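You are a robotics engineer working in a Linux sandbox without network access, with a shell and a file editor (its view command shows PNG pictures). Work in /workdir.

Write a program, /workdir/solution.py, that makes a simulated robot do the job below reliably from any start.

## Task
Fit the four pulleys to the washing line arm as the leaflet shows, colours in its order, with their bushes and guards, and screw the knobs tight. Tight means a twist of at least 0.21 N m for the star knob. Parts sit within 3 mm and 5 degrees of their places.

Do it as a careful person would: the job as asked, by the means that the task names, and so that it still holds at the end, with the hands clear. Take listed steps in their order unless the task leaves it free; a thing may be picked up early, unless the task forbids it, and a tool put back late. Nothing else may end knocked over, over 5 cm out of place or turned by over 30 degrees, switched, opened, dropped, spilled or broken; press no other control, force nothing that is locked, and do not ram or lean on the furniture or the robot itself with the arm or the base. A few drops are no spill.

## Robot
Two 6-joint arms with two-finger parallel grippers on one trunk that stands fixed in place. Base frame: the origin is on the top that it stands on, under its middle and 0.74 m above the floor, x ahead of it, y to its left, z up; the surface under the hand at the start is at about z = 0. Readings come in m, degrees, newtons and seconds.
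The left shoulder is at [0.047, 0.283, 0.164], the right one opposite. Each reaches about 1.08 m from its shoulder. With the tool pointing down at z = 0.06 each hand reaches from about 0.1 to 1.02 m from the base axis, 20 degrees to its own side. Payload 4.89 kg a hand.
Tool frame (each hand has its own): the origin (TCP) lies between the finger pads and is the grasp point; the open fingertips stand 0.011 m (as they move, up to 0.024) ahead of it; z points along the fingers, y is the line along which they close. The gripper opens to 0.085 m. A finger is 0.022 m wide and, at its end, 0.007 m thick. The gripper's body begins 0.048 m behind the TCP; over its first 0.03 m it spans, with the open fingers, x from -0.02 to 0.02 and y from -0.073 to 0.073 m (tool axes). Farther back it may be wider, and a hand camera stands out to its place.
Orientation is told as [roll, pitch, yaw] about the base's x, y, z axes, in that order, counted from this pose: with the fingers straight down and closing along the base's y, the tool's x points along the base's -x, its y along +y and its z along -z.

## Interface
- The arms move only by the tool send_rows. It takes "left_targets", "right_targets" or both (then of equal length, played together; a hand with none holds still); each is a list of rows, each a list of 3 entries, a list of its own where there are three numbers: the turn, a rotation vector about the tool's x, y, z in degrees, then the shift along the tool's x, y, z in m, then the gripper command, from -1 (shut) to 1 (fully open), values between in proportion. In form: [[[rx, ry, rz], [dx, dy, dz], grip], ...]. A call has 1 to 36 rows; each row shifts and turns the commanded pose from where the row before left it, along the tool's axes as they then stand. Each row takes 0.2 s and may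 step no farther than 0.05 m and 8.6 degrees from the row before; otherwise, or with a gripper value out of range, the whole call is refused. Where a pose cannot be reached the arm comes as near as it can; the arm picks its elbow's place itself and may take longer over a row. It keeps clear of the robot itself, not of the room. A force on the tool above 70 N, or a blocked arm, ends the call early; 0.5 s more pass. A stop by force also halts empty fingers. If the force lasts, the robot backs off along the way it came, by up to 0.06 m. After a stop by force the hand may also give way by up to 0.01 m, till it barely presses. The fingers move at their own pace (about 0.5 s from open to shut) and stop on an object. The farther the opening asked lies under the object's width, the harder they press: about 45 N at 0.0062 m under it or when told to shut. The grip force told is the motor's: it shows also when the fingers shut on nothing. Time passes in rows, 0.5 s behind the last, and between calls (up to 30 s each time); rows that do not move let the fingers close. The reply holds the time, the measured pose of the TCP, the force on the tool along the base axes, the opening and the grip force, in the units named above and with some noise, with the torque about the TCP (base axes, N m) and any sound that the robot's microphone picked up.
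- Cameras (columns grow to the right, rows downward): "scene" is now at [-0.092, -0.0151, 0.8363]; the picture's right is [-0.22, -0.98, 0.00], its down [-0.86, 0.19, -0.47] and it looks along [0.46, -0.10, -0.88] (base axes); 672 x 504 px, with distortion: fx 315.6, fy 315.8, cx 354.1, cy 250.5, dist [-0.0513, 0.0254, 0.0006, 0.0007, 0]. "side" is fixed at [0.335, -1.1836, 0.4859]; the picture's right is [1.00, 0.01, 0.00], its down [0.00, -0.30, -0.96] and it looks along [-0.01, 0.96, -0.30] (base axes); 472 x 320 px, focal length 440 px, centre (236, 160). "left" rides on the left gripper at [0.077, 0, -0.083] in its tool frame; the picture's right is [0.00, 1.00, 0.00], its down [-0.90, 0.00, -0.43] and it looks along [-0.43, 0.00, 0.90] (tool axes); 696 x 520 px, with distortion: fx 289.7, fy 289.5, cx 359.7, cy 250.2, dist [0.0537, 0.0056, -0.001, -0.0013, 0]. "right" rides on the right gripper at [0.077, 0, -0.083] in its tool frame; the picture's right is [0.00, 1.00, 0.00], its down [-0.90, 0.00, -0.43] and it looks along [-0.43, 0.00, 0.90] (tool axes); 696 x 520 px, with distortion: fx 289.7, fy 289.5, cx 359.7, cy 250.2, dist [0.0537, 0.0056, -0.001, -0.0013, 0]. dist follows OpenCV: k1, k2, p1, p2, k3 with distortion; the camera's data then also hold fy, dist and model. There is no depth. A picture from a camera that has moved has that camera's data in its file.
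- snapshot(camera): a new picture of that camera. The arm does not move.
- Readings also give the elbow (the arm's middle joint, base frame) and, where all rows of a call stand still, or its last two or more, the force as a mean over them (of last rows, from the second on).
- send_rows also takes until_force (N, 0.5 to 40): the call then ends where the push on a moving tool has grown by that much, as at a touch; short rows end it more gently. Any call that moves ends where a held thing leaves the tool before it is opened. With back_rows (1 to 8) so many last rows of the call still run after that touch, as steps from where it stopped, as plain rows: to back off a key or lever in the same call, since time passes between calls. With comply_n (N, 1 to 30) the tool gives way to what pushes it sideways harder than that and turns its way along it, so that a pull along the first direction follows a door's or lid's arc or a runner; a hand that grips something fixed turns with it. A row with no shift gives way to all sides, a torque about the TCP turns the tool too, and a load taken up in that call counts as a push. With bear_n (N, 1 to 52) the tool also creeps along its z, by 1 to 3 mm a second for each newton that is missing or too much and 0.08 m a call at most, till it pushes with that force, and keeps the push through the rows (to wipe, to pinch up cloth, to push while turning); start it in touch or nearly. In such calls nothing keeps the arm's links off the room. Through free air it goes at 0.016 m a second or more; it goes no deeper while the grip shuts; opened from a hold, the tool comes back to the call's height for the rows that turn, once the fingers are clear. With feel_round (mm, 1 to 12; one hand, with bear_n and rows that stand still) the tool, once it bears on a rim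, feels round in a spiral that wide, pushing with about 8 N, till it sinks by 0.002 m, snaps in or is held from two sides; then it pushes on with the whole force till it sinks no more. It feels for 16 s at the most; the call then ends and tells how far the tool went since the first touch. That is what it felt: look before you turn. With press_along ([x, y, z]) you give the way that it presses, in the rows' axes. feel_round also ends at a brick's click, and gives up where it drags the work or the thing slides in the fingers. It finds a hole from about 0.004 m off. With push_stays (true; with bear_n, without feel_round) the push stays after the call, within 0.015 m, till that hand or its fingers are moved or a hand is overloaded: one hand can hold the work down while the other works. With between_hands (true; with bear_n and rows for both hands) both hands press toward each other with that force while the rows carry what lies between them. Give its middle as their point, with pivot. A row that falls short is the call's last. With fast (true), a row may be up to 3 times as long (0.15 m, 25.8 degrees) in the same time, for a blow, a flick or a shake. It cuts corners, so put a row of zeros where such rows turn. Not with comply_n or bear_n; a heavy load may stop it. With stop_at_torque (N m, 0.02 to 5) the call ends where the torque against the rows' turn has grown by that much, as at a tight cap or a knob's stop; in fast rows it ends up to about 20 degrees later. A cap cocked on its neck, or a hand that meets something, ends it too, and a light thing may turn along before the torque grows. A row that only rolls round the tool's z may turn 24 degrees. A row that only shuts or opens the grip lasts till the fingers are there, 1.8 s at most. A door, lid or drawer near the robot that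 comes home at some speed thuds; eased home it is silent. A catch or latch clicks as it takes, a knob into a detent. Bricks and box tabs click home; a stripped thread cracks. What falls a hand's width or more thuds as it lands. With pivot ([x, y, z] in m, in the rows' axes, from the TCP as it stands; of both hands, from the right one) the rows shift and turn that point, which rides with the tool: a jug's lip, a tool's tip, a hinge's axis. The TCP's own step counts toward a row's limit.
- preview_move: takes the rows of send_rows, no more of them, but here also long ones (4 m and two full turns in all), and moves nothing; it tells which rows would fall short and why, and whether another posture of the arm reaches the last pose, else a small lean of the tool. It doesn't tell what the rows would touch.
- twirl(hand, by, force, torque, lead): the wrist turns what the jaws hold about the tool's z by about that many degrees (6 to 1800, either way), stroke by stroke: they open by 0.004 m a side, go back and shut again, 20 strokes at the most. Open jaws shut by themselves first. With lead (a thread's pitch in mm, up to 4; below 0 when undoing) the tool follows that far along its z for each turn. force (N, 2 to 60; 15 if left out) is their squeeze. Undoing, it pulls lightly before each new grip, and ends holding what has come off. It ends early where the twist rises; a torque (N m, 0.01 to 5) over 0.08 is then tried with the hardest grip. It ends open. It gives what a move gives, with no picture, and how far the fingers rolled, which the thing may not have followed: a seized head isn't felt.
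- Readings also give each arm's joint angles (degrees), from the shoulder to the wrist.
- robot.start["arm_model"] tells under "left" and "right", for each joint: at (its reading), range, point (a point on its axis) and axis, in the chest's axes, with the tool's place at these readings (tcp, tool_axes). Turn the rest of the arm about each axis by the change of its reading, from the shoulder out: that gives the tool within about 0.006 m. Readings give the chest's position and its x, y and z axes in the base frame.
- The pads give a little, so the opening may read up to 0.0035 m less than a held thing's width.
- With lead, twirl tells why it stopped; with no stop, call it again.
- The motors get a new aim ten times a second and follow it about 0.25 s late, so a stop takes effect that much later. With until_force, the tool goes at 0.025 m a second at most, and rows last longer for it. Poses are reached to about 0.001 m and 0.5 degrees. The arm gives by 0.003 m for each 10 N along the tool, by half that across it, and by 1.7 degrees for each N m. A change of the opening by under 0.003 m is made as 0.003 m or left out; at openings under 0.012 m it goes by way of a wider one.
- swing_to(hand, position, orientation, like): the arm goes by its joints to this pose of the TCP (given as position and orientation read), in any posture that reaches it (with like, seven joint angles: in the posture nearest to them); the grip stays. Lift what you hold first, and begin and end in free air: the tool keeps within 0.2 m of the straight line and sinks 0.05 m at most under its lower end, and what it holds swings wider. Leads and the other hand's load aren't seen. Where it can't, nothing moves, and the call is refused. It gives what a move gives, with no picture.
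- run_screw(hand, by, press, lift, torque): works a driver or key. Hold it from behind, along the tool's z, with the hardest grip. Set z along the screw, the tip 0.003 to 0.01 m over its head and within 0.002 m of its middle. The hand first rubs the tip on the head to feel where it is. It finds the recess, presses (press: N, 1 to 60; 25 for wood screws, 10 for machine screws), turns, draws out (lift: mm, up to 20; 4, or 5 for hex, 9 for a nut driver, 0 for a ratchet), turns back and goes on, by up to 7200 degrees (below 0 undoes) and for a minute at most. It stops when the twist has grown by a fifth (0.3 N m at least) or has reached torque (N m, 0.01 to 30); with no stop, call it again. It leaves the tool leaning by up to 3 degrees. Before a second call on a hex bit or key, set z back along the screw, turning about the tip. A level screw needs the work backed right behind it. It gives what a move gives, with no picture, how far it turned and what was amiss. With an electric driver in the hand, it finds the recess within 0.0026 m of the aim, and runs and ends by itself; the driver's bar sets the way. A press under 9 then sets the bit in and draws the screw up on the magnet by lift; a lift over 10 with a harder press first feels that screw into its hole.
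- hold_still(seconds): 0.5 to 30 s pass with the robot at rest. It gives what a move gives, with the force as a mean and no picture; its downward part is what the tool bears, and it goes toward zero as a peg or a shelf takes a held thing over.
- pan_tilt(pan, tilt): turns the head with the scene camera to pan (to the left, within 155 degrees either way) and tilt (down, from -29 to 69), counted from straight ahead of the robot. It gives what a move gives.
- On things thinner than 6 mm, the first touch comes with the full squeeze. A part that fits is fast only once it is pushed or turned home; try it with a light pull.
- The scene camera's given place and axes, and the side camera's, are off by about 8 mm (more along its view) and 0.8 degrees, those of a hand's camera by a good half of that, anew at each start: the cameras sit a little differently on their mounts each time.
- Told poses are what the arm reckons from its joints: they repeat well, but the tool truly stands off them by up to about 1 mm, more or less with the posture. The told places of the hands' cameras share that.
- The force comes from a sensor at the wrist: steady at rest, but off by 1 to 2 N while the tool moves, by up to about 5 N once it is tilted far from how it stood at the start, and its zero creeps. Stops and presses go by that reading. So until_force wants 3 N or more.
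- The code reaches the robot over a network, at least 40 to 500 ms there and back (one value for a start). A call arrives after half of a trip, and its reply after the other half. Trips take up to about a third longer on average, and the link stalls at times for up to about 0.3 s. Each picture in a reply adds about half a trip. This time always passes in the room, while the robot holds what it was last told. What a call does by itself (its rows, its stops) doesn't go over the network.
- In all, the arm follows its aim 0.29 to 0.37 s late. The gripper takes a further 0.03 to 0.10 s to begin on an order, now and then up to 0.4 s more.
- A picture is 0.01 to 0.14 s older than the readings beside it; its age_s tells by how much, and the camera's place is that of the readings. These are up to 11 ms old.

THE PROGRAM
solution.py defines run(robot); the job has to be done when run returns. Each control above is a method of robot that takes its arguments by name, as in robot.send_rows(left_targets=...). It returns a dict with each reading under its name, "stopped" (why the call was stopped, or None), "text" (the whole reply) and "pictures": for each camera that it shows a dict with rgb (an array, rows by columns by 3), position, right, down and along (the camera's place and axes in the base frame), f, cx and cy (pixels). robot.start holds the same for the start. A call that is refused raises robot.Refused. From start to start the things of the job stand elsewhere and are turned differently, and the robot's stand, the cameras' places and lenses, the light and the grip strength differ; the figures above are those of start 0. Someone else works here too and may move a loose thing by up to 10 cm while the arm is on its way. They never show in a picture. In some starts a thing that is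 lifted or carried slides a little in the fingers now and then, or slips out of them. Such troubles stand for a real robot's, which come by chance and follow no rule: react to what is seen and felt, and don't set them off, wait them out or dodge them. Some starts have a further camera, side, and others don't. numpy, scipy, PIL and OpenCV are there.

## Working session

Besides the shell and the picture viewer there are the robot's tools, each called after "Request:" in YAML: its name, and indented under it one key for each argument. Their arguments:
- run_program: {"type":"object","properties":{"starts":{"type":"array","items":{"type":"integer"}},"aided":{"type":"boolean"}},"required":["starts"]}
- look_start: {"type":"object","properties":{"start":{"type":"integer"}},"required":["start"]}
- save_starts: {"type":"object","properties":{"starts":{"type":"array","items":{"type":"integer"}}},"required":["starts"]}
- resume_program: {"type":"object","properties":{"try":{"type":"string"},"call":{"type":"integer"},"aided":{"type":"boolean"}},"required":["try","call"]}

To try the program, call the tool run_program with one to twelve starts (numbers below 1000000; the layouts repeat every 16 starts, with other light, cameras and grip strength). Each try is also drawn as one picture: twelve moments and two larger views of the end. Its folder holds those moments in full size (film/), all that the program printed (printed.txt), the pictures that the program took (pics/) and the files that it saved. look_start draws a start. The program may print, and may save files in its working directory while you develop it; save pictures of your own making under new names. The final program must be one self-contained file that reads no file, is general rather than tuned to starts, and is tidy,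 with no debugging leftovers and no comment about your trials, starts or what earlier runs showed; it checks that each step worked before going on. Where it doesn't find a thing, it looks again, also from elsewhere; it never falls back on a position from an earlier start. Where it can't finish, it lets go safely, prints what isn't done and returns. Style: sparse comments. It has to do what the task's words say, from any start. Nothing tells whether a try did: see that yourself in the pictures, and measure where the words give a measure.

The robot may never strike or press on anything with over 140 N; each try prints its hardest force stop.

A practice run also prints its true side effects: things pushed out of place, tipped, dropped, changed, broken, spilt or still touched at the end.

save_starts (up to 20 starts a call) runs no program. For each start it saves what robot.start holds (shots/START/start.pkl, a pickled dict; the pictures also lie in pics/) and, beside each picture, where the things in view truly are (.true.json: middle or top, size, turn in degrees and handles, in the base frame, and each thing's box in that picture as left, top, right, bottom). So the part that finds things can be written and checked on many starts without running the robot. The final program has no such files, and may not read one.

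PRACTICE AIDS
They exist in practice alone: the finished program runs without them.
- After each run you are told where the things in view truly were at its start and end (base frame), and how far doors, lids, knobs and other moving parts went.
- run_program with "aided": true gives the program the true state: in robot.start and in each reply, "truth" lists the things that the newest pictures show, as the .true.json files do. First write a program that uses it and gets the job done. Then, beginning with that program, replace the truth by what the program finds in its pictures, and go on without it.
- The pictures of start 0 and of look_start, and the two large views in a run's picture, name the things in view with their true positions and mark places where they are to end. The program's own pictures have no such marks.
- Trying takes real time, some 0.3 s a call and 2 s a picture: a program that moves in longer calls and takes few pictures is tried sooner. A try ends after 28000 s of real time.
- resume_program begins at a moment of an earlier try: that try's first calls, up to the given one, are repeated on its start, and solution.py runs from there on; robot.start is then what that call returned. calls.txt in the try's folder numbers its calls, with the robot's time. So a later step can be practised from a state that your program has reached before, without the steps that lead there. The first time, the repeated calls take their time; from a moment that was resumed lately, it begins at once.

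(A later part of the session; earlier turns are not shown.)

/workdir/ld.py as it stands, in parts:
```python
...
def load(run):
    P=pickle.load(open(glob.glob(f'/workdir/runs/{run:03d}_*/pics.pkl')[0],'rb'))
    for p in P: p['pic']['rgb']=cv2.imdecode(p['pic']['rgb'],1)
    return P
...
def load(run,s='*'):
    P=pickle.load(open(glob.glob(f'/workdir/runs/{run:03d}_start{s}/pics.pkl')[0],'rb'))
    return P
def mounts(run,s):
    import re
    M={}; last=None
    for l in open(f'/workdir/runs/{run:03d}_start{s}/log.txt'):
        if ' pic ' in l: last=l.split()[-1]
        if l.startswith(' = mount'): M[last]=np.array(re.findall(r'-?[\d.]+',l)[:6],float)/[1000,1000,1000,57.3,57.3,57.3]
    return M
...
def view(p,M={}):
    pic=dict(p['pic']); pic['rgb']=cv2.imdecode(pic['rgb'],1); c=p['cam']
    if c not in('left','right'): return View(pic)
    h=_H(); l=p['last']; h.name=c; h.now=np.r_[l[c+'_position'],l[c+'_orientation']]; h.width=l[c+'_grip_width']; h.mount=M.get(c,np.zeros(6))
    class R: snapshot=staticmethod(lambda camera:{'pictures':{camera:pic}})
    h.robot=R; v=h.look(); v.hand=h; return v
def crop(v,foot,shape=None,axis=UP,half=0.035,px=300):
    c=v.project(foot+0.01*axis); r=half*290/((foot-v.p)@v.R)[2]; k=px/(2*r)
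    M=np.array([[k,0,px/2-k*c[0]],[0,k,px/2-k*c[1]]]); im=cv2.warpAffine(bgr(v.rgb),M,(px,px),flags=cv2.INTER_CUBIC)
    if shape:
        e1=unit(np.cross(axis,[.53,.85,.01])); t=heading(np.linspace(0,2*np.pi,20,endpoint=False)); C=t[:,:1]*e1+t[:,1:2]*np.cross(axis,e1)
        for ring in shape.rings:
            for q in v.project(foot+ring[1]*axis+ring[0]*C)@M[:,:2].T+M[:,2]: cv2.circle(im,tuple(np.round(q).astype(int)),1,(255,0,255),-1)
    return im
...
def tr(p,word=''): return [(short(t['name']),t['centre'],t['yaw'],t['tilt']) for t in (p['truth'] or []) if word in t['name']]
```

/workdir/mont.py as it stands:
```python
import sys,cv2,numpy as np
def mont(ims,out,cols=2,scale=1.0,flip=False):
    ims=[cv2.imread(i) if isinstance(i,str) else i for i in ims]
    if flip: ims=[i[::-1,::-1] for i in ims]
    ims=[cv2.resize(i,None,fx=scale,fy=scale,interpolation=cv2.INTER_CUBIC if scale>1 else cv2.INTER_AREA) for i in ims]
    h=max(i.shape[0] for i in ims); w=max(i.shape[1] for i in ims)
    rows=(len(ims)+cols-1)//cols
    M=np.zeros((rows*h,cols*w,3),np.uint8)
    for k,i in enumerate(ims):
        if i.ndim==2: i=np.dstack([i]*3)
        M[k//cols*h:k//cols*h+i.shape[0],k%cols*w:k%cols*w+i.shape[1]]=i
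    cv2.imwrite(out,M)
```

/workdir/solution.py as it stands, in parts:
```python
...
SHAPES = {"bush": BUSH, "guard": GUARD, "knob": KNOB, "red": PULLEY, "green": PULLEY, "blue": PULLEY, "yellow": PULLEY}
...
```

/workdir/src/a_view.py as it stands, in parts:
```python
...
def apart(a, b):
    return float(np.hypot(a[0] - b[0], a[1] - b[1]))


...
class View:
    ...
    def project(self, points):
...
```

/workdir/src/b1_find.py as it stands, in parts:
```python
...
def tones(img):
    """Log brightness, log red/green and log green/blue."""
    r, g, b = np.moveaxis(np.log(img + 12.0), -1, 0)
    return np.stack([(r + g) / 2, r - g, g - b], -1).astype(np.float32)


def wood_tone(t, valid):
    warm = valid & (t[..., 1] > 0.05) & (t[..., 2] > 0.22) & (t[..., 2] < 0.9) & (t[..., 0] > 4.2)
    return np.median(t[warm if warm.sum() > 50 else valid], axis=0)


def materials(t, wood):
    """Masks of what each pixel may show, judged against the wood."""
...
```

```bash
cd /workdir && cat src/e_job.py; cat dev.py
```

```text
# ---------------------------------------------------------------- the job

PARK = np.array([0.42, 0.3, 0.55])
THREAD_PITCH, KNOB_HOME, KNOB_TORQUE = 0.00125, 0.0525, 0.3
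SURE_FIT = 0.5


class Setback(Exception):
    """A step didn't work."""


def grasp_pose(shape, foot, yaw, pitch=0.0):
    """The pose that holds an upright part; leaning fingers take it by their lower corners."""
    corner = 0.008 * np.clip(pitch / 25, -1, 1)
    height = shape.tips + (0.011 - abs(corner)) * abs(np.sin(np.radians(pitch)))
    return pose(foot + height * UP - axes((0, pitch, yaw)) @ (-corner, 0, tip_reach(shape.held)), yaw, pitch)


def approach(shape, grasp):
    """The poses well over a part and just over it."""
    low = shifted(grasp, (0.03 - shape.tips) * UP)
    return shifted(low, -0.08 * axes(grasp[3:])[:, 2]), low


def wide_opening(shape):
    return shape.held + 0.018


class Job:
    def __init__(self, robot):
        self.robot = robot
        self.hands = [Hand(robot, "left"), Hand(robot, "right")]
        self.hand = self.hands[0]
        self.room = Room(self.hands)
        self.scene_shift = np.zeros(3)
        self.misses = []
        self.tight = set()

    # ---- getting about

    def park(self):
        self.go(pose(PARK * (1, self.hand.side, 1)))

    def use(self, hand):
        if hand is not self.hand:
            self.park()
            self.hand = hand

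    def go(self, goal, opening=None, then=(), settle=0):
        hand = self.hand
        if opening is not None:
            hand.opening = opening
        way = self.room.route(hand, goal, hand.holds())
        if way is None:
            raise Setback("found no free way for the arm")
        if not hand.move([(q, FAST) for q in way] + list(then), settle=settle):
            raise Setback(f"the arm stopped on its way ({hand.reply['stopped']})")

    def withdraw(self):
        hand = self.hand
        if hand.now[2] < CARRY_HEIGHT - 0.01:
            lifted = shifted(hand.aim, 0.025 * UP)
            back = max(0.0, CARRY_HEIGHT - lifted[2]) * axes(lifted[3:])[:, 2]
            hand.move([(lifted, SLOW), (shifted(lifted, -back), 2 * SLOW)])

    def visit(self, poses):
        """Yields a picture from each of the poses that the hand can get to."""
        for q in poses:
            if self.room.clearance(self.hand, q, FULL_OPEN)[0] > 0.01:
                try:
                    self.go(q, FULL_OPEN, settle=3)
                except Setback:
                    continue
                yield self.hand.look()

    # ---- looking

    def scene(self):
        pic = self.robot.snapshot(camera="scene")["pictures"]["scene"]
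        return View({**pic, "position": pic["position"] + self.scene_shift})

    def observe(self, view):
        """Brings the list of loose parts up to date; returns those that are surely seen standing."""
        near = view.p[2] < 0.5
        reach = 1.3 * view.p[2] if near else np.inf
        table = TableMap(view, corner=view.p[:2] - reach, size=(2 * reach,) * 2) if near else TableMap(view)

        def in_sight(part):
            return apart(part.xy, view.p) < reach - 0.03 and part.xy[0] > -0.04 and self.room.shows(view, part.xy)

        seen, sure = list(filter(in_sight, table.parts())), []
        for part in seen if near else ():
            foot, score = RingFit(view, part.shape).slide(at(part.xy, 0), 0.008)
            if score > SURE_FIT - 0.1:
                part.xy, part.score = foot[:2], 1.0
                part.lobe = lobe_angle(view, foot) if part.shape is KNOB else None
                sure.append(part)
        if not near:
            seen = [next((old for old in self.room.loose if old.score == 1 and apart(old.xy, new.xy) < 0.012), new) for new in seen]
        kept = [old for old in self.room.loose
                if all(apart(old.xy, new.xy) > old.shape.radius + 0.5 * new.shape.radius for new in seen)
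                and not (in_sight(old) and table.bare(old.xy))]
        self.room.loose = seen + kept
        return sure

    def survey(self):
        """Finds the bar, the leaflet and the loose parts from the head."""
        for hand in self.hands:
            if not hand.move([(pose(PARK * (1, hand.side, 1)), FAST)]):
                raise Setback("an arm can't be raised")
        room = self.room
        for pan in (None, 0, -20, 20):
            if pan is not None:
                self.robot.pan_tilt(pan=pan, tilt=62)
            view = self.scene()
            bar, leaflet = TableMap(view, BAR_TOP, 0.004).bar(), TableMap(view, res=0.004).leaflet()
            if min(bar[2], leaflet[2]) > 0.8:
                break
        else:
            raise Setback("the washing line arm or its leaflet isn't to be seen")
        room.studs = bar[0] + np.outer(STUD_STEPS, heading(bar[1] + np.pi / 2)[:2])
        room.leaflet = leaflet[:2]
        room.left_wall = max(TableMap(view, 0.0, 0.004).left_edge() + 0.03, 0.53)
        self.observe(view)
        rough = room.loose
        self.measure_studs()
        pairs = [min((new.xy - old.xy for old in rough if old.name == new.name), key=np.linalg.norm, default=(1, 1))
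                 for new in room.loose if new.score == 1]
        shift = np.median([d for d in pairs if np.linalg.norm(d) < 0.05] + [room.studs.mean(0) - bar[0]], axis=0)
        self.scene_shift = at(shift, 0)
        room.leaflet = (leaflet[0] + shift, leaflet[1])
        room.loose = [part for part in room.loose if part.score == 1]
        self.use(self.hands[1])
        self.observe(self.scene())
        self.measure_studs()

    def measure_studs(self):
        """Finds how this hand's camera sits, and where the studs are for this hand."""
        hand, room = self.hand, self.room
        centre, along = room.studs.mean(0), unit(room.studs[0] - room.studs[-1])
        angle = np.arctan2(along[1], along[0]) - np.pi / 2
        rounds = (((0.0, 0.22, 0), (-0.12, 0.13, 0), (-0.05, 0.14, -80), (0.0, 0.125, 0), (0.05, 0.14, 80), (0.11, 0.13, 0)),
                  ((0.1, 0.17, -45), (0.03, 0.125, -20), (-0.03, 0.125, 20), (-0.1, 0.17, 45)),
                  ((-0.1, 0.14, -110), (0.0, 0.18, -60), (0.0, 0.18, 60), (0.1, 0.14, 110)))
        views = []
        for stops in rounds:
            views += self.visit([pose(at(centre + d * along, z), yaw) for d, z, yaw in stops])
            mount = calibrate(views, centre)
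            studs = None if mount is None else find_studs(views, centre, angle)
            if studs is not None:
                hand.mount = mount
                room.studs = plate_first(views, studs)
                hand.studs = room.studs.copy()
                for view in views:
                    self.observe(view)
                return
        raise Setback("the studs weren't found")

    def read_leaflet(self):
        leaflet = self.room.leaflet
        yaw = np.degrees(leaflet[1])
        places = ((0.05, 0.14, -35), (0.05, 0.09, -35), (0.0, 0.12, -45), (0.1, 0.12, -25))
        poses = [pose(leaflet_point(leaflet, right, 0.195) - far * axes((0, pitch, yaw))[:, 2], yaw, pitch)
                 for right, far, pitch in places]
        for view in self.visit(poses):
            colours = read_colours(view, leaflet)
            if colours:
                return colours
        raise Setback("the leaflet's colours can't be read")

    def missed(self, part):
        return sum(name == part.name and apart(q, part.xy) < 0.03 for name, q in self.misses)

    def search(self, name):
        """Looks from the head, then with each hand round its arm's base, till such a part is known."""
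        def known():
            return any(p.name == name and p.score > 0.6 and self.missed(p) < 2 for p in self.room.loose)

        if known():
            return
        self.park()
        self.observe(self.scene())
        for hand in sorted(self.hands, key=lambda h: h is not self.hand):
            if known():
                return
            self.use(hand)
            stops = ((0.3, 0), (0.3, 50), (0.3, -60), (0.45, -40), (0.42, 0))
            for view in self.visit([pose(at(hand.base + r * heading(np.radians(hand.side * turn)), 0.22), hand.side * turn, 20)
                                    for r, turn in stops]):
                self.observe(view)
                if known():
                    return

    # ---- taking and leaving

    def grasps(self, hand, part, stud):
        """Yields the cost in seconds and the pose of each way for this hand to take the part."""
        shape, opening = part.shape, wide_opening(part.shape)
        over_stud = pose(at(self.room.studs[stud], CARRY_HEIGHT))
        on_stud = grasp_pose(shape, at(over_stud, shape.seat), 0)
        direct = arm_balls(hand.base, [over_stud, on_stud], opening)[2].min() > 0.01
        yaws = np.arange(-255, 256, 15.0) if part.lobe is None else part.lobe + np.arange(-240, 241, 20.0)
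        for pitch in (0, 15, -15, 25, -25, 35, -35, 45):
            grasps = np.array([grasp_pose(shape, at(part.xy, 0), yaw, pitch) for yaw in yaws])
            high, low = np.swapaxes([approach(shape, q) for q in grasps], 0, 1)
            gaps = np.min([self.room.clearance(hand, q, opening, part) for q in (grasps, low, (low + high) / 2, high)], axis=0)
            for q, start, gap in zip(grasps, high, gaps):
                cost = 0.2 * (duration(hand.now, start) + duration(start, over_stud)) + 80 * max(0, 1 - gap / 0.014) ** 2
                cost += 20 * (pitch != 0 or not direct) + 0.2 * abs(pitch) + 8 * (hand is not self.hand)
                cost += 10 * (part.lobe is not None and round(q[5] - part.lobe) % 60 != 0) + 30 * (part.score < 0.6)
                cost += sum(30 + 30 * (abs(old - q)[3:].max() < 25) for name, old in self.misses
                            if name == part.name and apart(old, part.xy) < 0.03)
                if gap > 0:
                    yield cost, q
            if pitch == 0 and gaps.max() > 0.014 and not self.missed(part):
                return

    def choose(self, parts, hands, stud):
        options = [(cost, hand, part, q) for hand in hands for part in parts for cost, q in self.grasps(hand, part, stud)]
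        if not options:
            raise Setback("none was found that a hand can take")
        return min(options, key=lambda option: option[0])[1:]

    def take(self, name, stud):
        """Picks up a part of this kind; returns where its foot is in the tool's frame."""
        shape = SHAPES[name]
        self.search(name)
        hand, part, grasp = self.choose([p for p in self.room.loose if p.name == name], self.hands, stud)
        self.misses.append((name, grasp))
        self.use(hand)
        self.go(approach(shape, grasp)[0], wide_opening(shape), settle=2)
        sure = [p for p in self.observe(hand.look()) if p.name == name and apart(p.xy, part.xy) < 0.03]
        if not sure:
            raise Setback("it isn't where it was seen")
        self.misses.pop()
        _, part, grasp = self.choose(sure, [hand], stud)
        self.misses.append((name, grasp))
        high, low = approach(shape, grasp)
        self.go(high, then=[(low, 2 * SLOW)], settle=2)

        foot, score = RingFit(hand.look(), shape).slide(at(part.xy, 0), 0.005)
        if score < SURE_FIT - 0.1:
            raise Setback("it isn't under the hand")
        grasp = shifted(grasp_pose(shape, foot, grasp[5], grasp[4]), (hand.aim - hand.now)[:3])
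        if not hand.move([(approach(shape, grasp)[1], SLOW), (grasp, 0.005)], until_force=6):
            raise Setback("the fingers met something beside it")
        held = hand.to_tool(foot) * (1, 0, 1)
        if abs(hand.grip(0) - shape.held) > 0.003:
            hand.grip(wide_opening(shape))
            raise Setback("the fingers didn't get it")
        self.misses.pop()
        self.room.loose.remove(part)
        if not hand.move([(low, SLOW), (high, 2 * SLOW)]):
            raise Setback("it didn't come up with the hand")
        return held

    def put_down(self, name, held):
        """Stands the held part on a free spot of the table."""
        hand, room, shape = self.hand, self.room, SHAPES[name]
        pitch = hand.aim[4]
        spots = room.studs.mean(0) + np.mgrid[-0.14:0.2:0.02, -0.36:0.37:0.02].reshape(2, -1).T
        space = room.distance(np.c_[spots, np.full(len(spots), 0.02)], parts=room.loose)
        space = np.minimum(space, np.min([np.linalg.norm(spots - h.base[:2], axis=1) - 0.24 for h in self.hands], axis=0))
        far = np.linalg.norm(spots - hand.now[:2], axis=1)
        tried = []
        for spot in spots[np.argsort(0.1 * far - space.clip(0, 0.08))][:40]:
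            poses = [pose(at(spot, 0) - axes((0, pitch, yaw)) @ held, yaw, pitch) for yaw in range(-180, 181, 30)]
            clear = [q for q in poses if room.clearance(hand, [q, *approach(shape, q)], wide_opening(shape)).min() > 0.008]
            if not clear or any(apart(spot, old) < 0.06 for old in tried):
                continue
            tried.append(spot)
            down = min(clear, key=lambda q: abs(q[5] - hand.now[5]) + 0.5 * abs(q[5]))
            high, low = approach(shape, down)
            self.go(high, then=[(low, 2 * SLOW)])
            hand.move([(shifted(down, -0.002 * UP), 0.004)], until_force=5)
            if hand.now[2] < down[2] + 0.005:
                hand.grip(wide_opening(shape))
                room.loose.append(Part(name, spot, 1.0))
                self.withdraw()
                return
            self.withdraw()
        raise Setback("found no free spot to put it down")

    # ---- fitting

    def in_hand(self, shape, held):
        """Where the held part's foot now is in the tool's frame, and by how many degrees it has swung."""
        hand = self.hand
        fit = RingFit(hand.look(), shape)
        foot, swing, score = fit.swing(hand.from_tool(held), axes(hand.now[3:]))
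        if not hand.holds() or score < SURE_FIT - 0.1:
            raise Setback("it isn't seen in the fingers")
        return hand.to_tool(foot), swing

    def slip_on(self, shape, stud, held):
        """Lowers the held part over the stud to its seat."""
        hand = self.hand

        def toward(z):
            return shifted(hand.aim, at(hand.studs[stud], z) - hand.from_tool(held))

        def proud():
            return hand.from_tool(held)[2] - shape.seat

        for gap in (0.01, 0.004):
            if not hand.move([(toward(STUD_TOP + gap), SLOW)], settle=1):
                raise Setback("the hand was stopped over the stud")
        hand.move([(toward(STUD_TOP + 0.003), CREEP), (toward(shape.seat - 0.0015), CREEP)], until_force=10)
        for force in (8, 12, 30):
            if proud() > 0.002 and hand.holds():
                hand.move([], settle=3, bear_n=force, feel_round=4)
        if proud() > min(0.008, 0.6 * (STUD_TOP - shape.seat)):
            raise Setback("it doesn't go onto its stud")

    def height_on_stud(self, shape, stud):
        """The height at which the picture shows this part's foot on the stud, or None."""
        fit = RingFit(self.hand.look(), shape)
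        foot, score = fit.rise(self.hand.studs[stud], min(shape.seat, KNOB_HOME) - 0.004, STUD_TOP + 0.003)
        return foot[2] if score > SURE_FIT - 0.1 else None

    def screw(self, stud):
        """Runs the held knob down its thread and tightens it."""
        hand = self.hand
        yaws = hand.aim[5] + np.arange(-300, 301, 60)
        yaws = yaws[self.room.clearance(hand, [pose(hand.aim, yaw) for yaw in yaws], 0.045) > 0.003]
        firm, loose = KNOB.held - 0.003, KNOB.held + 0.012
        for _ in range(12):
            if not hand.roll(yaws.min(), firm, THREAD_PITCH, stop_at_torque=0.08):
                break
            hand.roll(yaws.max(), loose)
        for _ in range(4):
            reply = self.robot.twirl(hand=hand.name, by=720, force=20, torque=KNOB_TORQUE, lead=1000 * THREAD_PITCH)
            hand.read(reply, follow=True)
            hand.opening = hand.width
            if "rose to the torque" in (reply["stopped"] or ""):
                return
        raise Setback("it doesn't get tight")

    def fit(self, name, stud):
        shape = SHAPES[name]
        held = self.held = self.take(name, stud)
        hand = self.hand
        over_stud = pose(at(hand.studs[stud], CARRY_HEIGHT))
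        on_stud = grasp_pose(shape, at(over_stud, shape.seat), 0)
        if abs(hand.aim[4]) > 2 or arm_balls(hand.base, [over_stud, on_stud], hand.width)[2].min() <= 0.01:
            self.put_down(name, held)
            return False
        self.go(over_stud, settle=2)
        self.held, swing = self.in_hand(shape, held)
        if abs(swing) > 2 or self.held[2] - held[2] > 0.005 or (shape is KNOB and abs(self.held[0]) > 0.0015):
            raise Setback("it has slid in the fingers")
        held = self.held
        self.slip_on(shape, stud, held)
        if shape is KNOB:
            self.screw(stud)
        else:
            hand.grip(shape.held + 0.012)
        hand.move([(shifted(hand.aim, (0.11 - hand.aim[2]) * UP), 2 * SLOW)], settle=2)
        height = self.height_on_stud(shape, stud)
        if height is None or abs(height - min(shape.seat, KNOB_HOME)) > (0.0025 if shape is KNOB else 0.006):
            raise Setback(f"it isn't seen in its seat {height}")
        self.room.stacks[stud].append(name)
        self.withdraw()
        return True

    def persist(self, name, stud):
        for _ in range(6):
            try:
                if self.fit(name, stud):
                    return True
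            except Setback as why:
                print(f"{name} for stud {stud + 1}: {why}")
                self.withdraw()
                if self.hand.holds():
                    self.put_down(name, self.held)
        return False

    def do(self):
        self.survey()
        colours = self.read_leaflet()
        print(colours)
        for level, names in enumerate((["bush"] * 4, colours, ["guard"] * 4, ["knob"] * 4)):
            for stud, name in enumerate(names):
                if len(self.room.stacks[stud]) == level:
                    self.persist(name, stud)
        self.park()


def run(robot):
    job = Job(robot)
    job.do()
    print(job.room.stacks)


import sys, pickle, time, traceback
class Spy:
    """development only: logs calls and keeps pictures"""
    def __init__(s, robot):
        s.r = robot; s.start = robot.start; s.Refused = robot.Refused; s.pics = []; s.n = 0; s.last = robot.start
    def __getattr__(s, name):
        def call(**kw):
            rep = getattr(s.r, name)(**kw)
            if name == 'preview_move':
                print('   prev', rep['text'][:200]); return rep
            s.n += 1
            if name == 'snapshot':
                c = kw['camera']; p = dict(rep['pictures'][c]); p['rgb'] = cv2.imencode('.png', p['rgb'])[1]
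                s.pics.append(dict(cam=c, pic=p, truth=rep.get('truth'), n=s.n, last={k: v for k, v in s.last.items() if k not in ('pictures', 'truth', 'text')}))
                print('  #%d pic %d %s' % (s.n, len(s.pics) - 1, c)); return rep
            s.last = rep
            h = kw.get('hand') or ('left' if 'left_targets' in kw else 'right')
            extra = {k: v for k, v in rep.items() if not k.startswith(('left', 'right', 'chest', 'head', 'stopped ')) and k not in ('text', 't', 'truth', 'pictures') and v is not None}
            if 'stopped' in extra: extra['stopped'] = extra['stopped'].split('; the comm')[0].replace('the force on the tool changed by as much as was asked', 'touch').replace('stopped in ', '').replace(' (%s hand)' % h, '')
            opts = {k: v for k, v in kw.items() if not k.endswith('targets') and k != 'hand'}
            print('  #%d %.0fs %s %s' % (s.n, rep['t'], name[:5], h[0]), opts or '', np.round(np.array(rep[h + '_position']) * 1000, 1).tolist(), rep[h + '_orientation'], 'F', rep[h + '_force'], 'Mz', rep[h + '_moment'][2], 'w%.1f' % (rep[h + '_grip_width'] * 1000), rep[h + '_grasp_force'], extra or '')
            return rep
        return call
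def _fmt(v):
    if isinstance(v, Part): return '%s(%.1f,%.1f|%.2f)' % (v.name, v.xy[0] * 1000, v.xy[1] * 1000, v.score)
    if isinstance(v, Hand): return v.name
    if isinstance(v, Shape): return [k for k in SHAPES if SHAPES[k] is v][0]
    if isinstance(v, View): return 'view'
    if isinstance(v, np.ndarray):
        v = v.ravel().astype(float)
        if len(v) == 6: v = np.r_[v[:3] * 1000, v[3:]]
        elif len(v) == 9: return 'R'
        else: v = v * 1000
        return '[' + ' '.join('%.1f' % x for x in v) + ']'
    if isinstance(v, (list, tuple)): return '(' + ', '.join(map(_fmt, v)) + ')'
    if isinstance(v, (float, np.floating)): return '%.4g' % v
    return str(v)
def _trace(cls, name, before=False):
    if not hasattr(cls, name): return
    f = getattr(cls, name)
    def g(self, *a, **k):
        if before: print('>', name, _fmt(a))
        r = f(self, *a, **k)
        if not before: print(' =', name, _fmt(r))
        if name == 'measure_studs': print(' = mount', _fmt(self.hand.mount * [1, 1, 1, 57.3, 57.3, 57.3]), _fmt(self.hand.studs))
        return r
    setattr(cls, name, g)
for _n in ('fit', 'put_down', 'slip_on', 'screw', 'measure_studs', 'stand_up', 'turn_over'): _trace(Job, _n, True)
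for _n in ('choose', 'observe', 'take', 'in_hand'): _trace(Job, _n)
for _n in ('rise', 'swing'): _trace(RingFit, _n)
_count = [0]
def _init(self, *a):
    _count[0] += 1
    if _count[0] > _MAX: raise RuntimeError('too many setbacks: %s' % (a,))
    Exception.__init__(self, *a)
Setback.__init__ = _init
_MAX = 8
_run = run
def run(robot):
    out = sys.stdout; sys.stdout = open('log.txt', 'w', buffering=1); spy = Spy(robot); t = time.time()
    try:
        _run(spy)
        print('end %.0fs' % spy.last['t'], file=out)
    except Exception:
        traceback.print_exc(file=sys.stdout); print(traceback.format_exc()[-300:], file=out)
    finally:
        print('real %.0f cpu %.0f' % (time.time() - t, time.process_time()))
        pickle.dump(spy.pics, open('pics.pkl', 'wb')); sys.stdout.close(); sys.stdout = out
        print(''.join(l[:150].rstrip() + '\n' for l in open('log.txt') if l[0] not in ' >T')[-500:])
```

```bash
cd /workdir && cat ld.py att.py ed.py lg.sh exp3.py; ls runs; ls runs/009_start32
```

```text
import pickle,glob,cv2,numpy as np
from mont import mont
for f in sorted(glob.glob('/workdir/src/*.py')): exec(open(f).read())
def load(run):
    P=pickle.load(open(glob.glob(f'/workdir/runs/{run:03d}_*/pics.pkl')[0],'rb'))
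    for p in P: p['pic']['rgb']=cv2.imdecode(p['pic']['rgb'],1)
    return P
def bgr(i): return np.ascontiguousarray(np.clip(i,0,255).astype(np.uint8)[:,:,::-1])
np.set_printoptions(suppress=True,linewidth=200,precision=3)
import json,time
def short(n): 
    a=n.split(); return a[0] if a[-1]=='pulley' else a[-1]
def truth(s):
    T={}
    for f in glob.glob(f'/workdir/shots/{s}/pics/*.true.json'):
        for t in json.load(open(f))['things']:
            if 'leaflet' not in t['name']: T[(short(t['name']),tuple(t['centre']))]=1
    return list(T)
def shot(s): return pickle.load(open(f'/workdir/shots/{s}/start.pkl','rb'))
def load(run,s='*'):
    P=pickle.load(open(glob.glob(f'/workdir/runs/{run:03d}_start{s}/pics.pkl')[0],'rb'))
    return P
def mounts(run,s):
    import re
    M={}; last=None
    for l in open(f'/workdir/runs/{run:03d}_start{s}/log.txt'):
        if ' pic ' in l: last=l.split()[-1]
        if l.startswith(' = mount'): M[last]=np.array(re.findall(r'-?[\d.]+',l)[:6],float)/[1000,1000,1000,57.3,57.3,57.3]
    return M
class _H(Hand):
    def __init__(s): pass
def view(p,M={}):
    pic=dict(p['pic']); pic['rgb']=cv2.imdecode(pic['rgb'],1); c=p['cam']
    if c not in('left','right'): return View(pic)
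    h=_H(); l=p['last']; h.name=c; h.now=np.r_[l[c+'_position'],l[c+'_orientation']]; h.width=l[c+'_grip_width']; h.mount=M.get(c,np.zeros(6))
    class R: snapshot=staticmethod(lambda camera:{'pictures':{camera:pic}})
    h.robot=R; v=h.look(); v.hand=h; return v
def crop(v,foot,shape=None,axis=UP,half=0.035,px=300):
    c=v.project(foot+0.01*axis); r=half*290/((foot-v.p)@v.R)[2]; k=px/(2*r)
    M=np.array([[k,0,px/2-k*c[0]],[0,k,px/2-k*c[1]]]); im=cv2.warpAffine(bgr(v.rgb),M,(px,px),flags=cv2.INTER_CUBIC)
    if shape:
        e1=unit(np.cross(axis,[.53,.85,.01])); t=heading(np.linspace(0,2*np.pi,20,endpoint=False)); C=t[:,:1]*e1+t[:,1:2]*np.cross(axis,e1)
        for ring in shape.rings:
            for q in v.project(foot+ring[1]*axis+ring[0]*C)@M[:,:2].T+M[:,2]: cv2.circle(im,tuple(np.round(q).astype(int)),1,(255,0,255),-1)
    return im
def after(P,n): return next(p for p in P if p['n']>n)
def tr(p,word=''): return [(short(t['name']),t['centre'],t['yaw'],t['tilt']) for t in (p['truth'] or []) if word in t['name']]
from ld import *
import sys
ims=[]
for run,s in zip(sys.argv[1::2],sys.argv[2::2]):
    P=load(int(run),s); M=mounts(int(run),s); G={}
    for p in P:
        if p['cam']=='scene' or p['last'][p['cam']+'_grasp_force']>5: continue
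        pos=p['last'][p['cam']+'_position']
        for n,c,y,t in tr(p):
            if c[2]<0.03 and apart(c,pos)<0.03 and 0.08<pos[2]<0.16: G.setdefault((n,tuple(c),t),[]).append(p)
    for (n,c,t),ps in G.items():
        if t<5 and len(ims)>1: continue
        vs=[view(p,M) for p in ps[:3]]; t0=time.time()
        foot,ax,sc=find_attitude(vs,Part(n,np.array(c[:2])+[.005,-.004],1)); sh=SHAPES[n]
        f=RingFit(vs[0],sh); ft,_=f.slide(at(c,0),0.008)
        print(n,t,len(vs),'est %.0f'%np.degrees(np.arccos(ax[2])),np.round((foot+sh.height/2*ax-c)*1000,1),'%.2f'%sc,'%.1fs'%(time.time()-t0),'upright rings',f.rings(ft,UP).ravel().round(2))
        for v in vs[:2]:
            im=crop(v,foot,sh._replace(rings=[(r,h) for r,*e in sh.drums for h in e]),ax,half=sh.radius*2,px=250); ims.append((255*(im/255.)**0.7).astype(np.uint8))
mont(ims,'v/a.png',6,1.0)
def sub(name,*pairs):
    import glob
    p=glob.glob(f'/workdir/src/{name}*.py')[0]; s=open(p).read()
    for a,b in zip(pairs[::2],pairs[1::2]):
        assert s.count(a)==1,(s.count(a),a)
        s=s.replace(a,b)
    open(p,'w').write(s)
#!/bin/bash
# lg.sh RUN_startS from to : compact log
sed -n "$2,$3p" /workdir/runs/$1/log.txt | sed -e "s/send_ //; s/'//g; s/, / /g; s/the commanded pose is now the measured one//; s/until_force: /uf/; s/stopped: //" | cut -c1-${4:-170}


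def run(robot):
    job = Job(robot); job.survey(); room = job.room
    for name in ('knob', 'bush', 'guard', 'yellow'):
        shape = SHAPES[name]
        for attempt in range(3):
            try:
                held = job.take(name, 1); break
            except Setback as e:
                print(e); job.withdraw()
        hand = job.hand
        spots = room.studs.mean(0) + np.mgrid[0.09:0.17:0.02, -0.45:0.3:0.02].reshape(2, -1).T
        spot = spots[room.distance(np.c_[spots, np.full(len(spots), 0.02)], parts=room.loose).argmax()]
        print('spot', spot)
        k = int(robot.start['pictures']['scene']['f'] * 10) % 2
        if name == 'yellow': q = pose(at(spot, 0.07), -90, 72)
        elif name == 'guard': q = pose(at(spot, 0.19), -90, 112)
        else: q = pose(at(spot, 0.07), -90, 72) if k else pose(at(spot, 0.14), -90, 95)
        job.go(pose(at(spot, 0.2), -60, 0))
        hand.move([(pose(at(spot, 0.2), -30, q[4]), FAST), (pose(q, -30, q[4]), SLOW)], settle=1)
        hand.grip(0.085)
        hand.move([(pose(at(spot, 0.25), -30, q[4]), FAST), (pose(at(spot, 0.25), 0, 0), FAST)], settle=2)
        rep = robot.snapshot(camera=hand.name)
        things = [t for t in rep['truth'] if name in t['name']]
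        t = min(things, key=lambda t: apart(t['centre'], spot) - 0.2 * (t['tilt'] > 10))
        print(name, t['centre'], t['tilt'], t['size'], t['foot_top_z'])
        room.loose.append(Part('red', np.array(t['centre'][:2]), 1))
        c = np.array(t['centre'])
        for v in job.visit([pose(at(c, 0.135), 0), pose(at(c, 0.1), -90), pose(at(c, 0.1), 20), pose(at(c, 0.1), 130)]): pass
002_start0
003_start0
004_start0
005_start9
007_start0
007_start9
008_start0
008_start7
008_start9
009_start25
009_start32
009_start4
calls.txt
film
film.png
log.txt
pics
pics.pkl
printed.txt
solution.py
```

View /workdir/v/a.png

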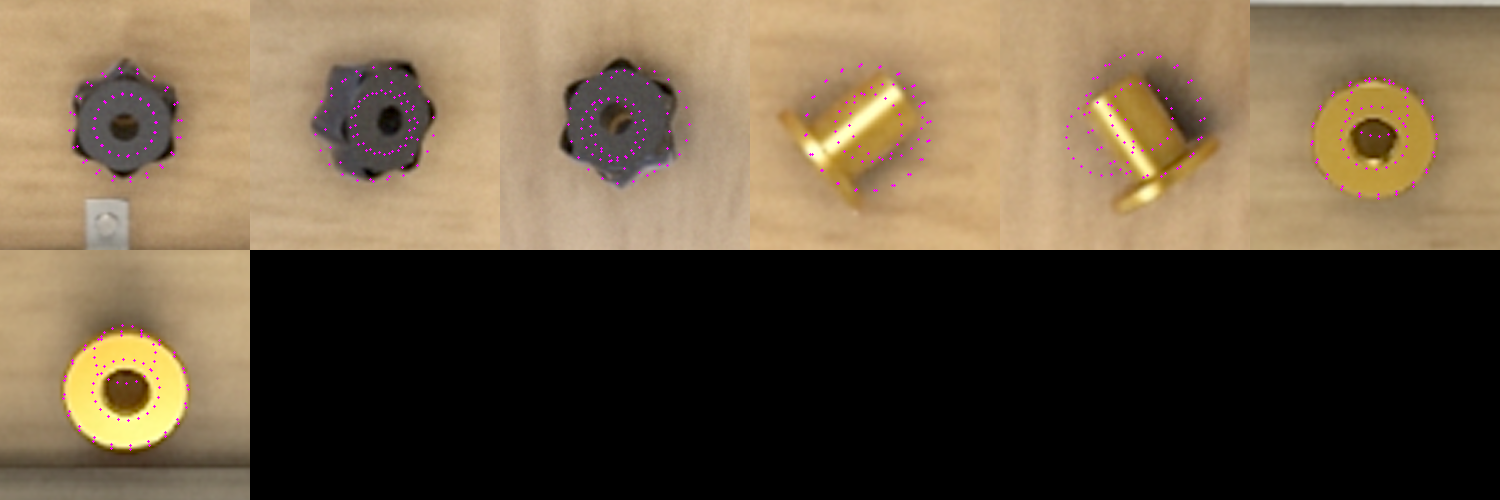

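```bash
cd /workdir && cat > t.py <<'E'
from ld import *
P=load(9,32); M=mounts(9,32)
ims=[]
for i,p in enumerate(P):
    if p['cam']=='scene': continue
    pos=p['last'][p['cam']+'_position']
    for n,c,y,t in tr(p):
        if t>10 and apart(c,pos)<0.05:
            print(i,n,c,y,t,pos,p['last'][p['cam']+'_orientation'])
            v=view(p,M); im=crop(v,np.array(c)-[0,0,.01],half=0.028,px=300); ims.append((255*(im/255.)**0.6).astype(np.uint8))
mont(ims,'v/a.png',5,1.0)
print([t for t in P[-1]['truth'] if t['tilt']>10])
E
python t.py
```

```text
16 knob [0.44, -0.439, 0.013] 85.0 39 [0.4746, -0.4654, 0.2496] [0.0, 0.0, -0.1]
17 knob [0.44, -0.439, 0.013] 85.0 39 [0.4391, -0.4392, 0.135] [0.0, 0.0, -0.1]
18 knob [0.44, -0.439, 0.013] 85.0 39 [0.4398, -0.4393, 0.1004] [-0.2, 0.1, -90.1]
19 knob [0.44, -0.439, 0.013] 85.0 39 [0.4399, -0.4393, 0.1003] [-0.1, 0.2, 19.8]
20 knob [0.44, -0.439, 0.013] 85.0 39 [0.4396, -0.4391, 0.1] [0.1, 0.1, 129.9]
23 bush [0.451, 0.089, 0.01] -140.0 106 [0.4344, 0.1143, 0.2507] [0.0, -0.1, -0.1]
24 bush [0.451, 0.089, 0.01] -140.0 106 [0.4513, 0.0889, 0.136] [0.0, -0.1, -0.2]
25 bush [0.451, 0.089, 0.01] -140.0 106 [0.4513, 0.0889, 0.1007] [0.0, 0.0, -90.0]
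26 bush [0.451, 0.089, 0.01] -140.0 106 [0.4514, 0.0889, 0.1004] [0.1, 0.1, 20.2]
27 bush [0.451, 0.089, 0.01] -140.0 106 [0.4514, 0.089, 0.1005] [0.0, -0.1, 130.2]
[{'name': 'line guard', 'centre': [0.405, -0.052, 0.008], 'size': [0.059, 0.059, 0.016], 'yaw': 84.0, 'tilt': 180, 'foot_top_z': [0.0, 0.016]}, {'name': 'brass bush', 'centre': [0.451, 0.089, 0.01], 'size': [0.026, 0.026, 0.022], 'yaw': -140.0, 'tilt': 106, 'foot_top_z': [-0.009, 0.028]}, {'name': 'star knob', 'centre': [0.44, -0.439, 0.013], 'size': [0.032, 0.032, 0.019], 'yaw': 85.0, 'tilt': 39, 'foot_top_z': [-0.007, 0.033]}]
```

View /workdir/v/a.png

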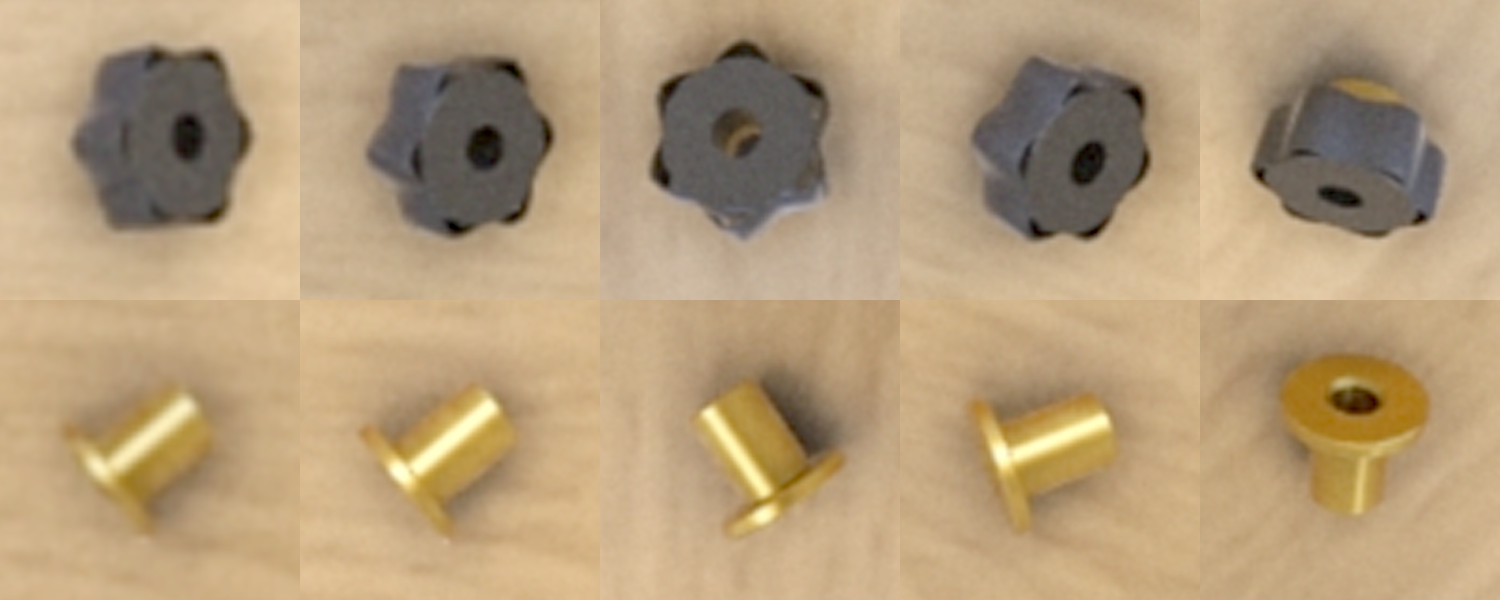

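```bash
cd /workdir && cat > t.py <<'E'
from ld import *
ims=[]
def mk(v,n,c,half):
    t=tones(cv2.GaussianBlur(v.rgb,(0,0),0.8)); u=v.project(np.array(c)); near=np.hypot(*(np.indices(t.shape[:2])-u[::-1,None,None]))<120
    m=materials(t,wood_tone(t,near))
    im=crop(v,np.array(c)-[0,0,.01],half=half,px=200); ims.append((255*(im/255.)**0.7).astype(np.uint8))
    v.rgb=np.dstack([m['bush']*255.+m['guard']*120,m['bush']*255.+m['guard']*120,m['knob']*255.+m['guard']*120]); ims.append(crop(v,np.array(c)-[0,0,.01],half=half,px=200))
for run,s in ((9,32),(8,7),(9,25),(9,4)):
  P=load(run,s); M=mounts(run,s); k=0
  for i,p in enumerate(P):
    if p['cam']=='scene': continue
    pos=p['last'][p['cam']+'_position']
    for n,c,y,t in tr(p):
        if t>10 and (apart(c,pos)<0.05 or n=='guard' or s in(25,4)) and (k<3 or s==32):
            k+=1
            print(s,i,n,c,y,t,pos); mk(view(p,M),n,c,SHAPES[n].radius*1.8)
mont(ims,'v/a.png',8,1.0)
E
python t.py
```

```text
32 16 knob [0.44, -0.439, 0.013] 85.0 39 [0.4746, -0.4654, 0.2496]
32 17 knob [0.44, -0.439, 0.013] 85.0 39 [0.4391, -0.4392, 0.135]
32 18 knob [0.44, -0.439, 0.013] 85.0 39 [0.4398, -0.4393, 0.1004]
32 19 knob [0.44, -0.439, 0.013] 85.0 39 [0.4399, -0.4393, 0.1003]
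32 20 knob [0.44, -0.439, 0.013] 85.0 39 [0.4396, -0.4391, 0.1]
32 23 bush [0.451, 0.089, 0.01] -140.0 106 [0.4344, 0.1143, 0.2507]
32 24 bush [0.451, 0.089, 0.01] -140.0 106 [0.4513, 0.0889, 0.136]
32 25 bush [0.451, 0.089, 0.01] -140.0 106 [0.4513, 0.0889, 0.1007]
32 26 bush [0.451, 0.089, 0.01] -140.0 106 [0.4514, 0.0889, 0.1004]
32 27 bush [0.451, 0.089, 0.01] -140.0 106 [0.4514, 0.089, 0.1005]
32 32 guard [0.405, -0.052, 0.008] 84.0 180 [0.4545, -0.3261, 0.2111]
7 21 bush [0.351, -0.052, 0.011] -148.0 180 [0.3509, -0.0507, 0.1338]
7 22 bush [0.351, -0.052, 0.011] -148.0 180 [0.3503, -0.0517, 0.0541]
7 27 bush [0.351, -0.052, 0.011] -148.0 180 [0.3505, -0.0509, 0.1336]
25 16 knob [0.364, -0.555, 0.016] -40.0 90 [0.3945, -0.5835, 0.1713]
4 16 knob [0.359, -0.53, 0.01] -90.0 180 [0.4545, -0.5843, 0.1707]
```

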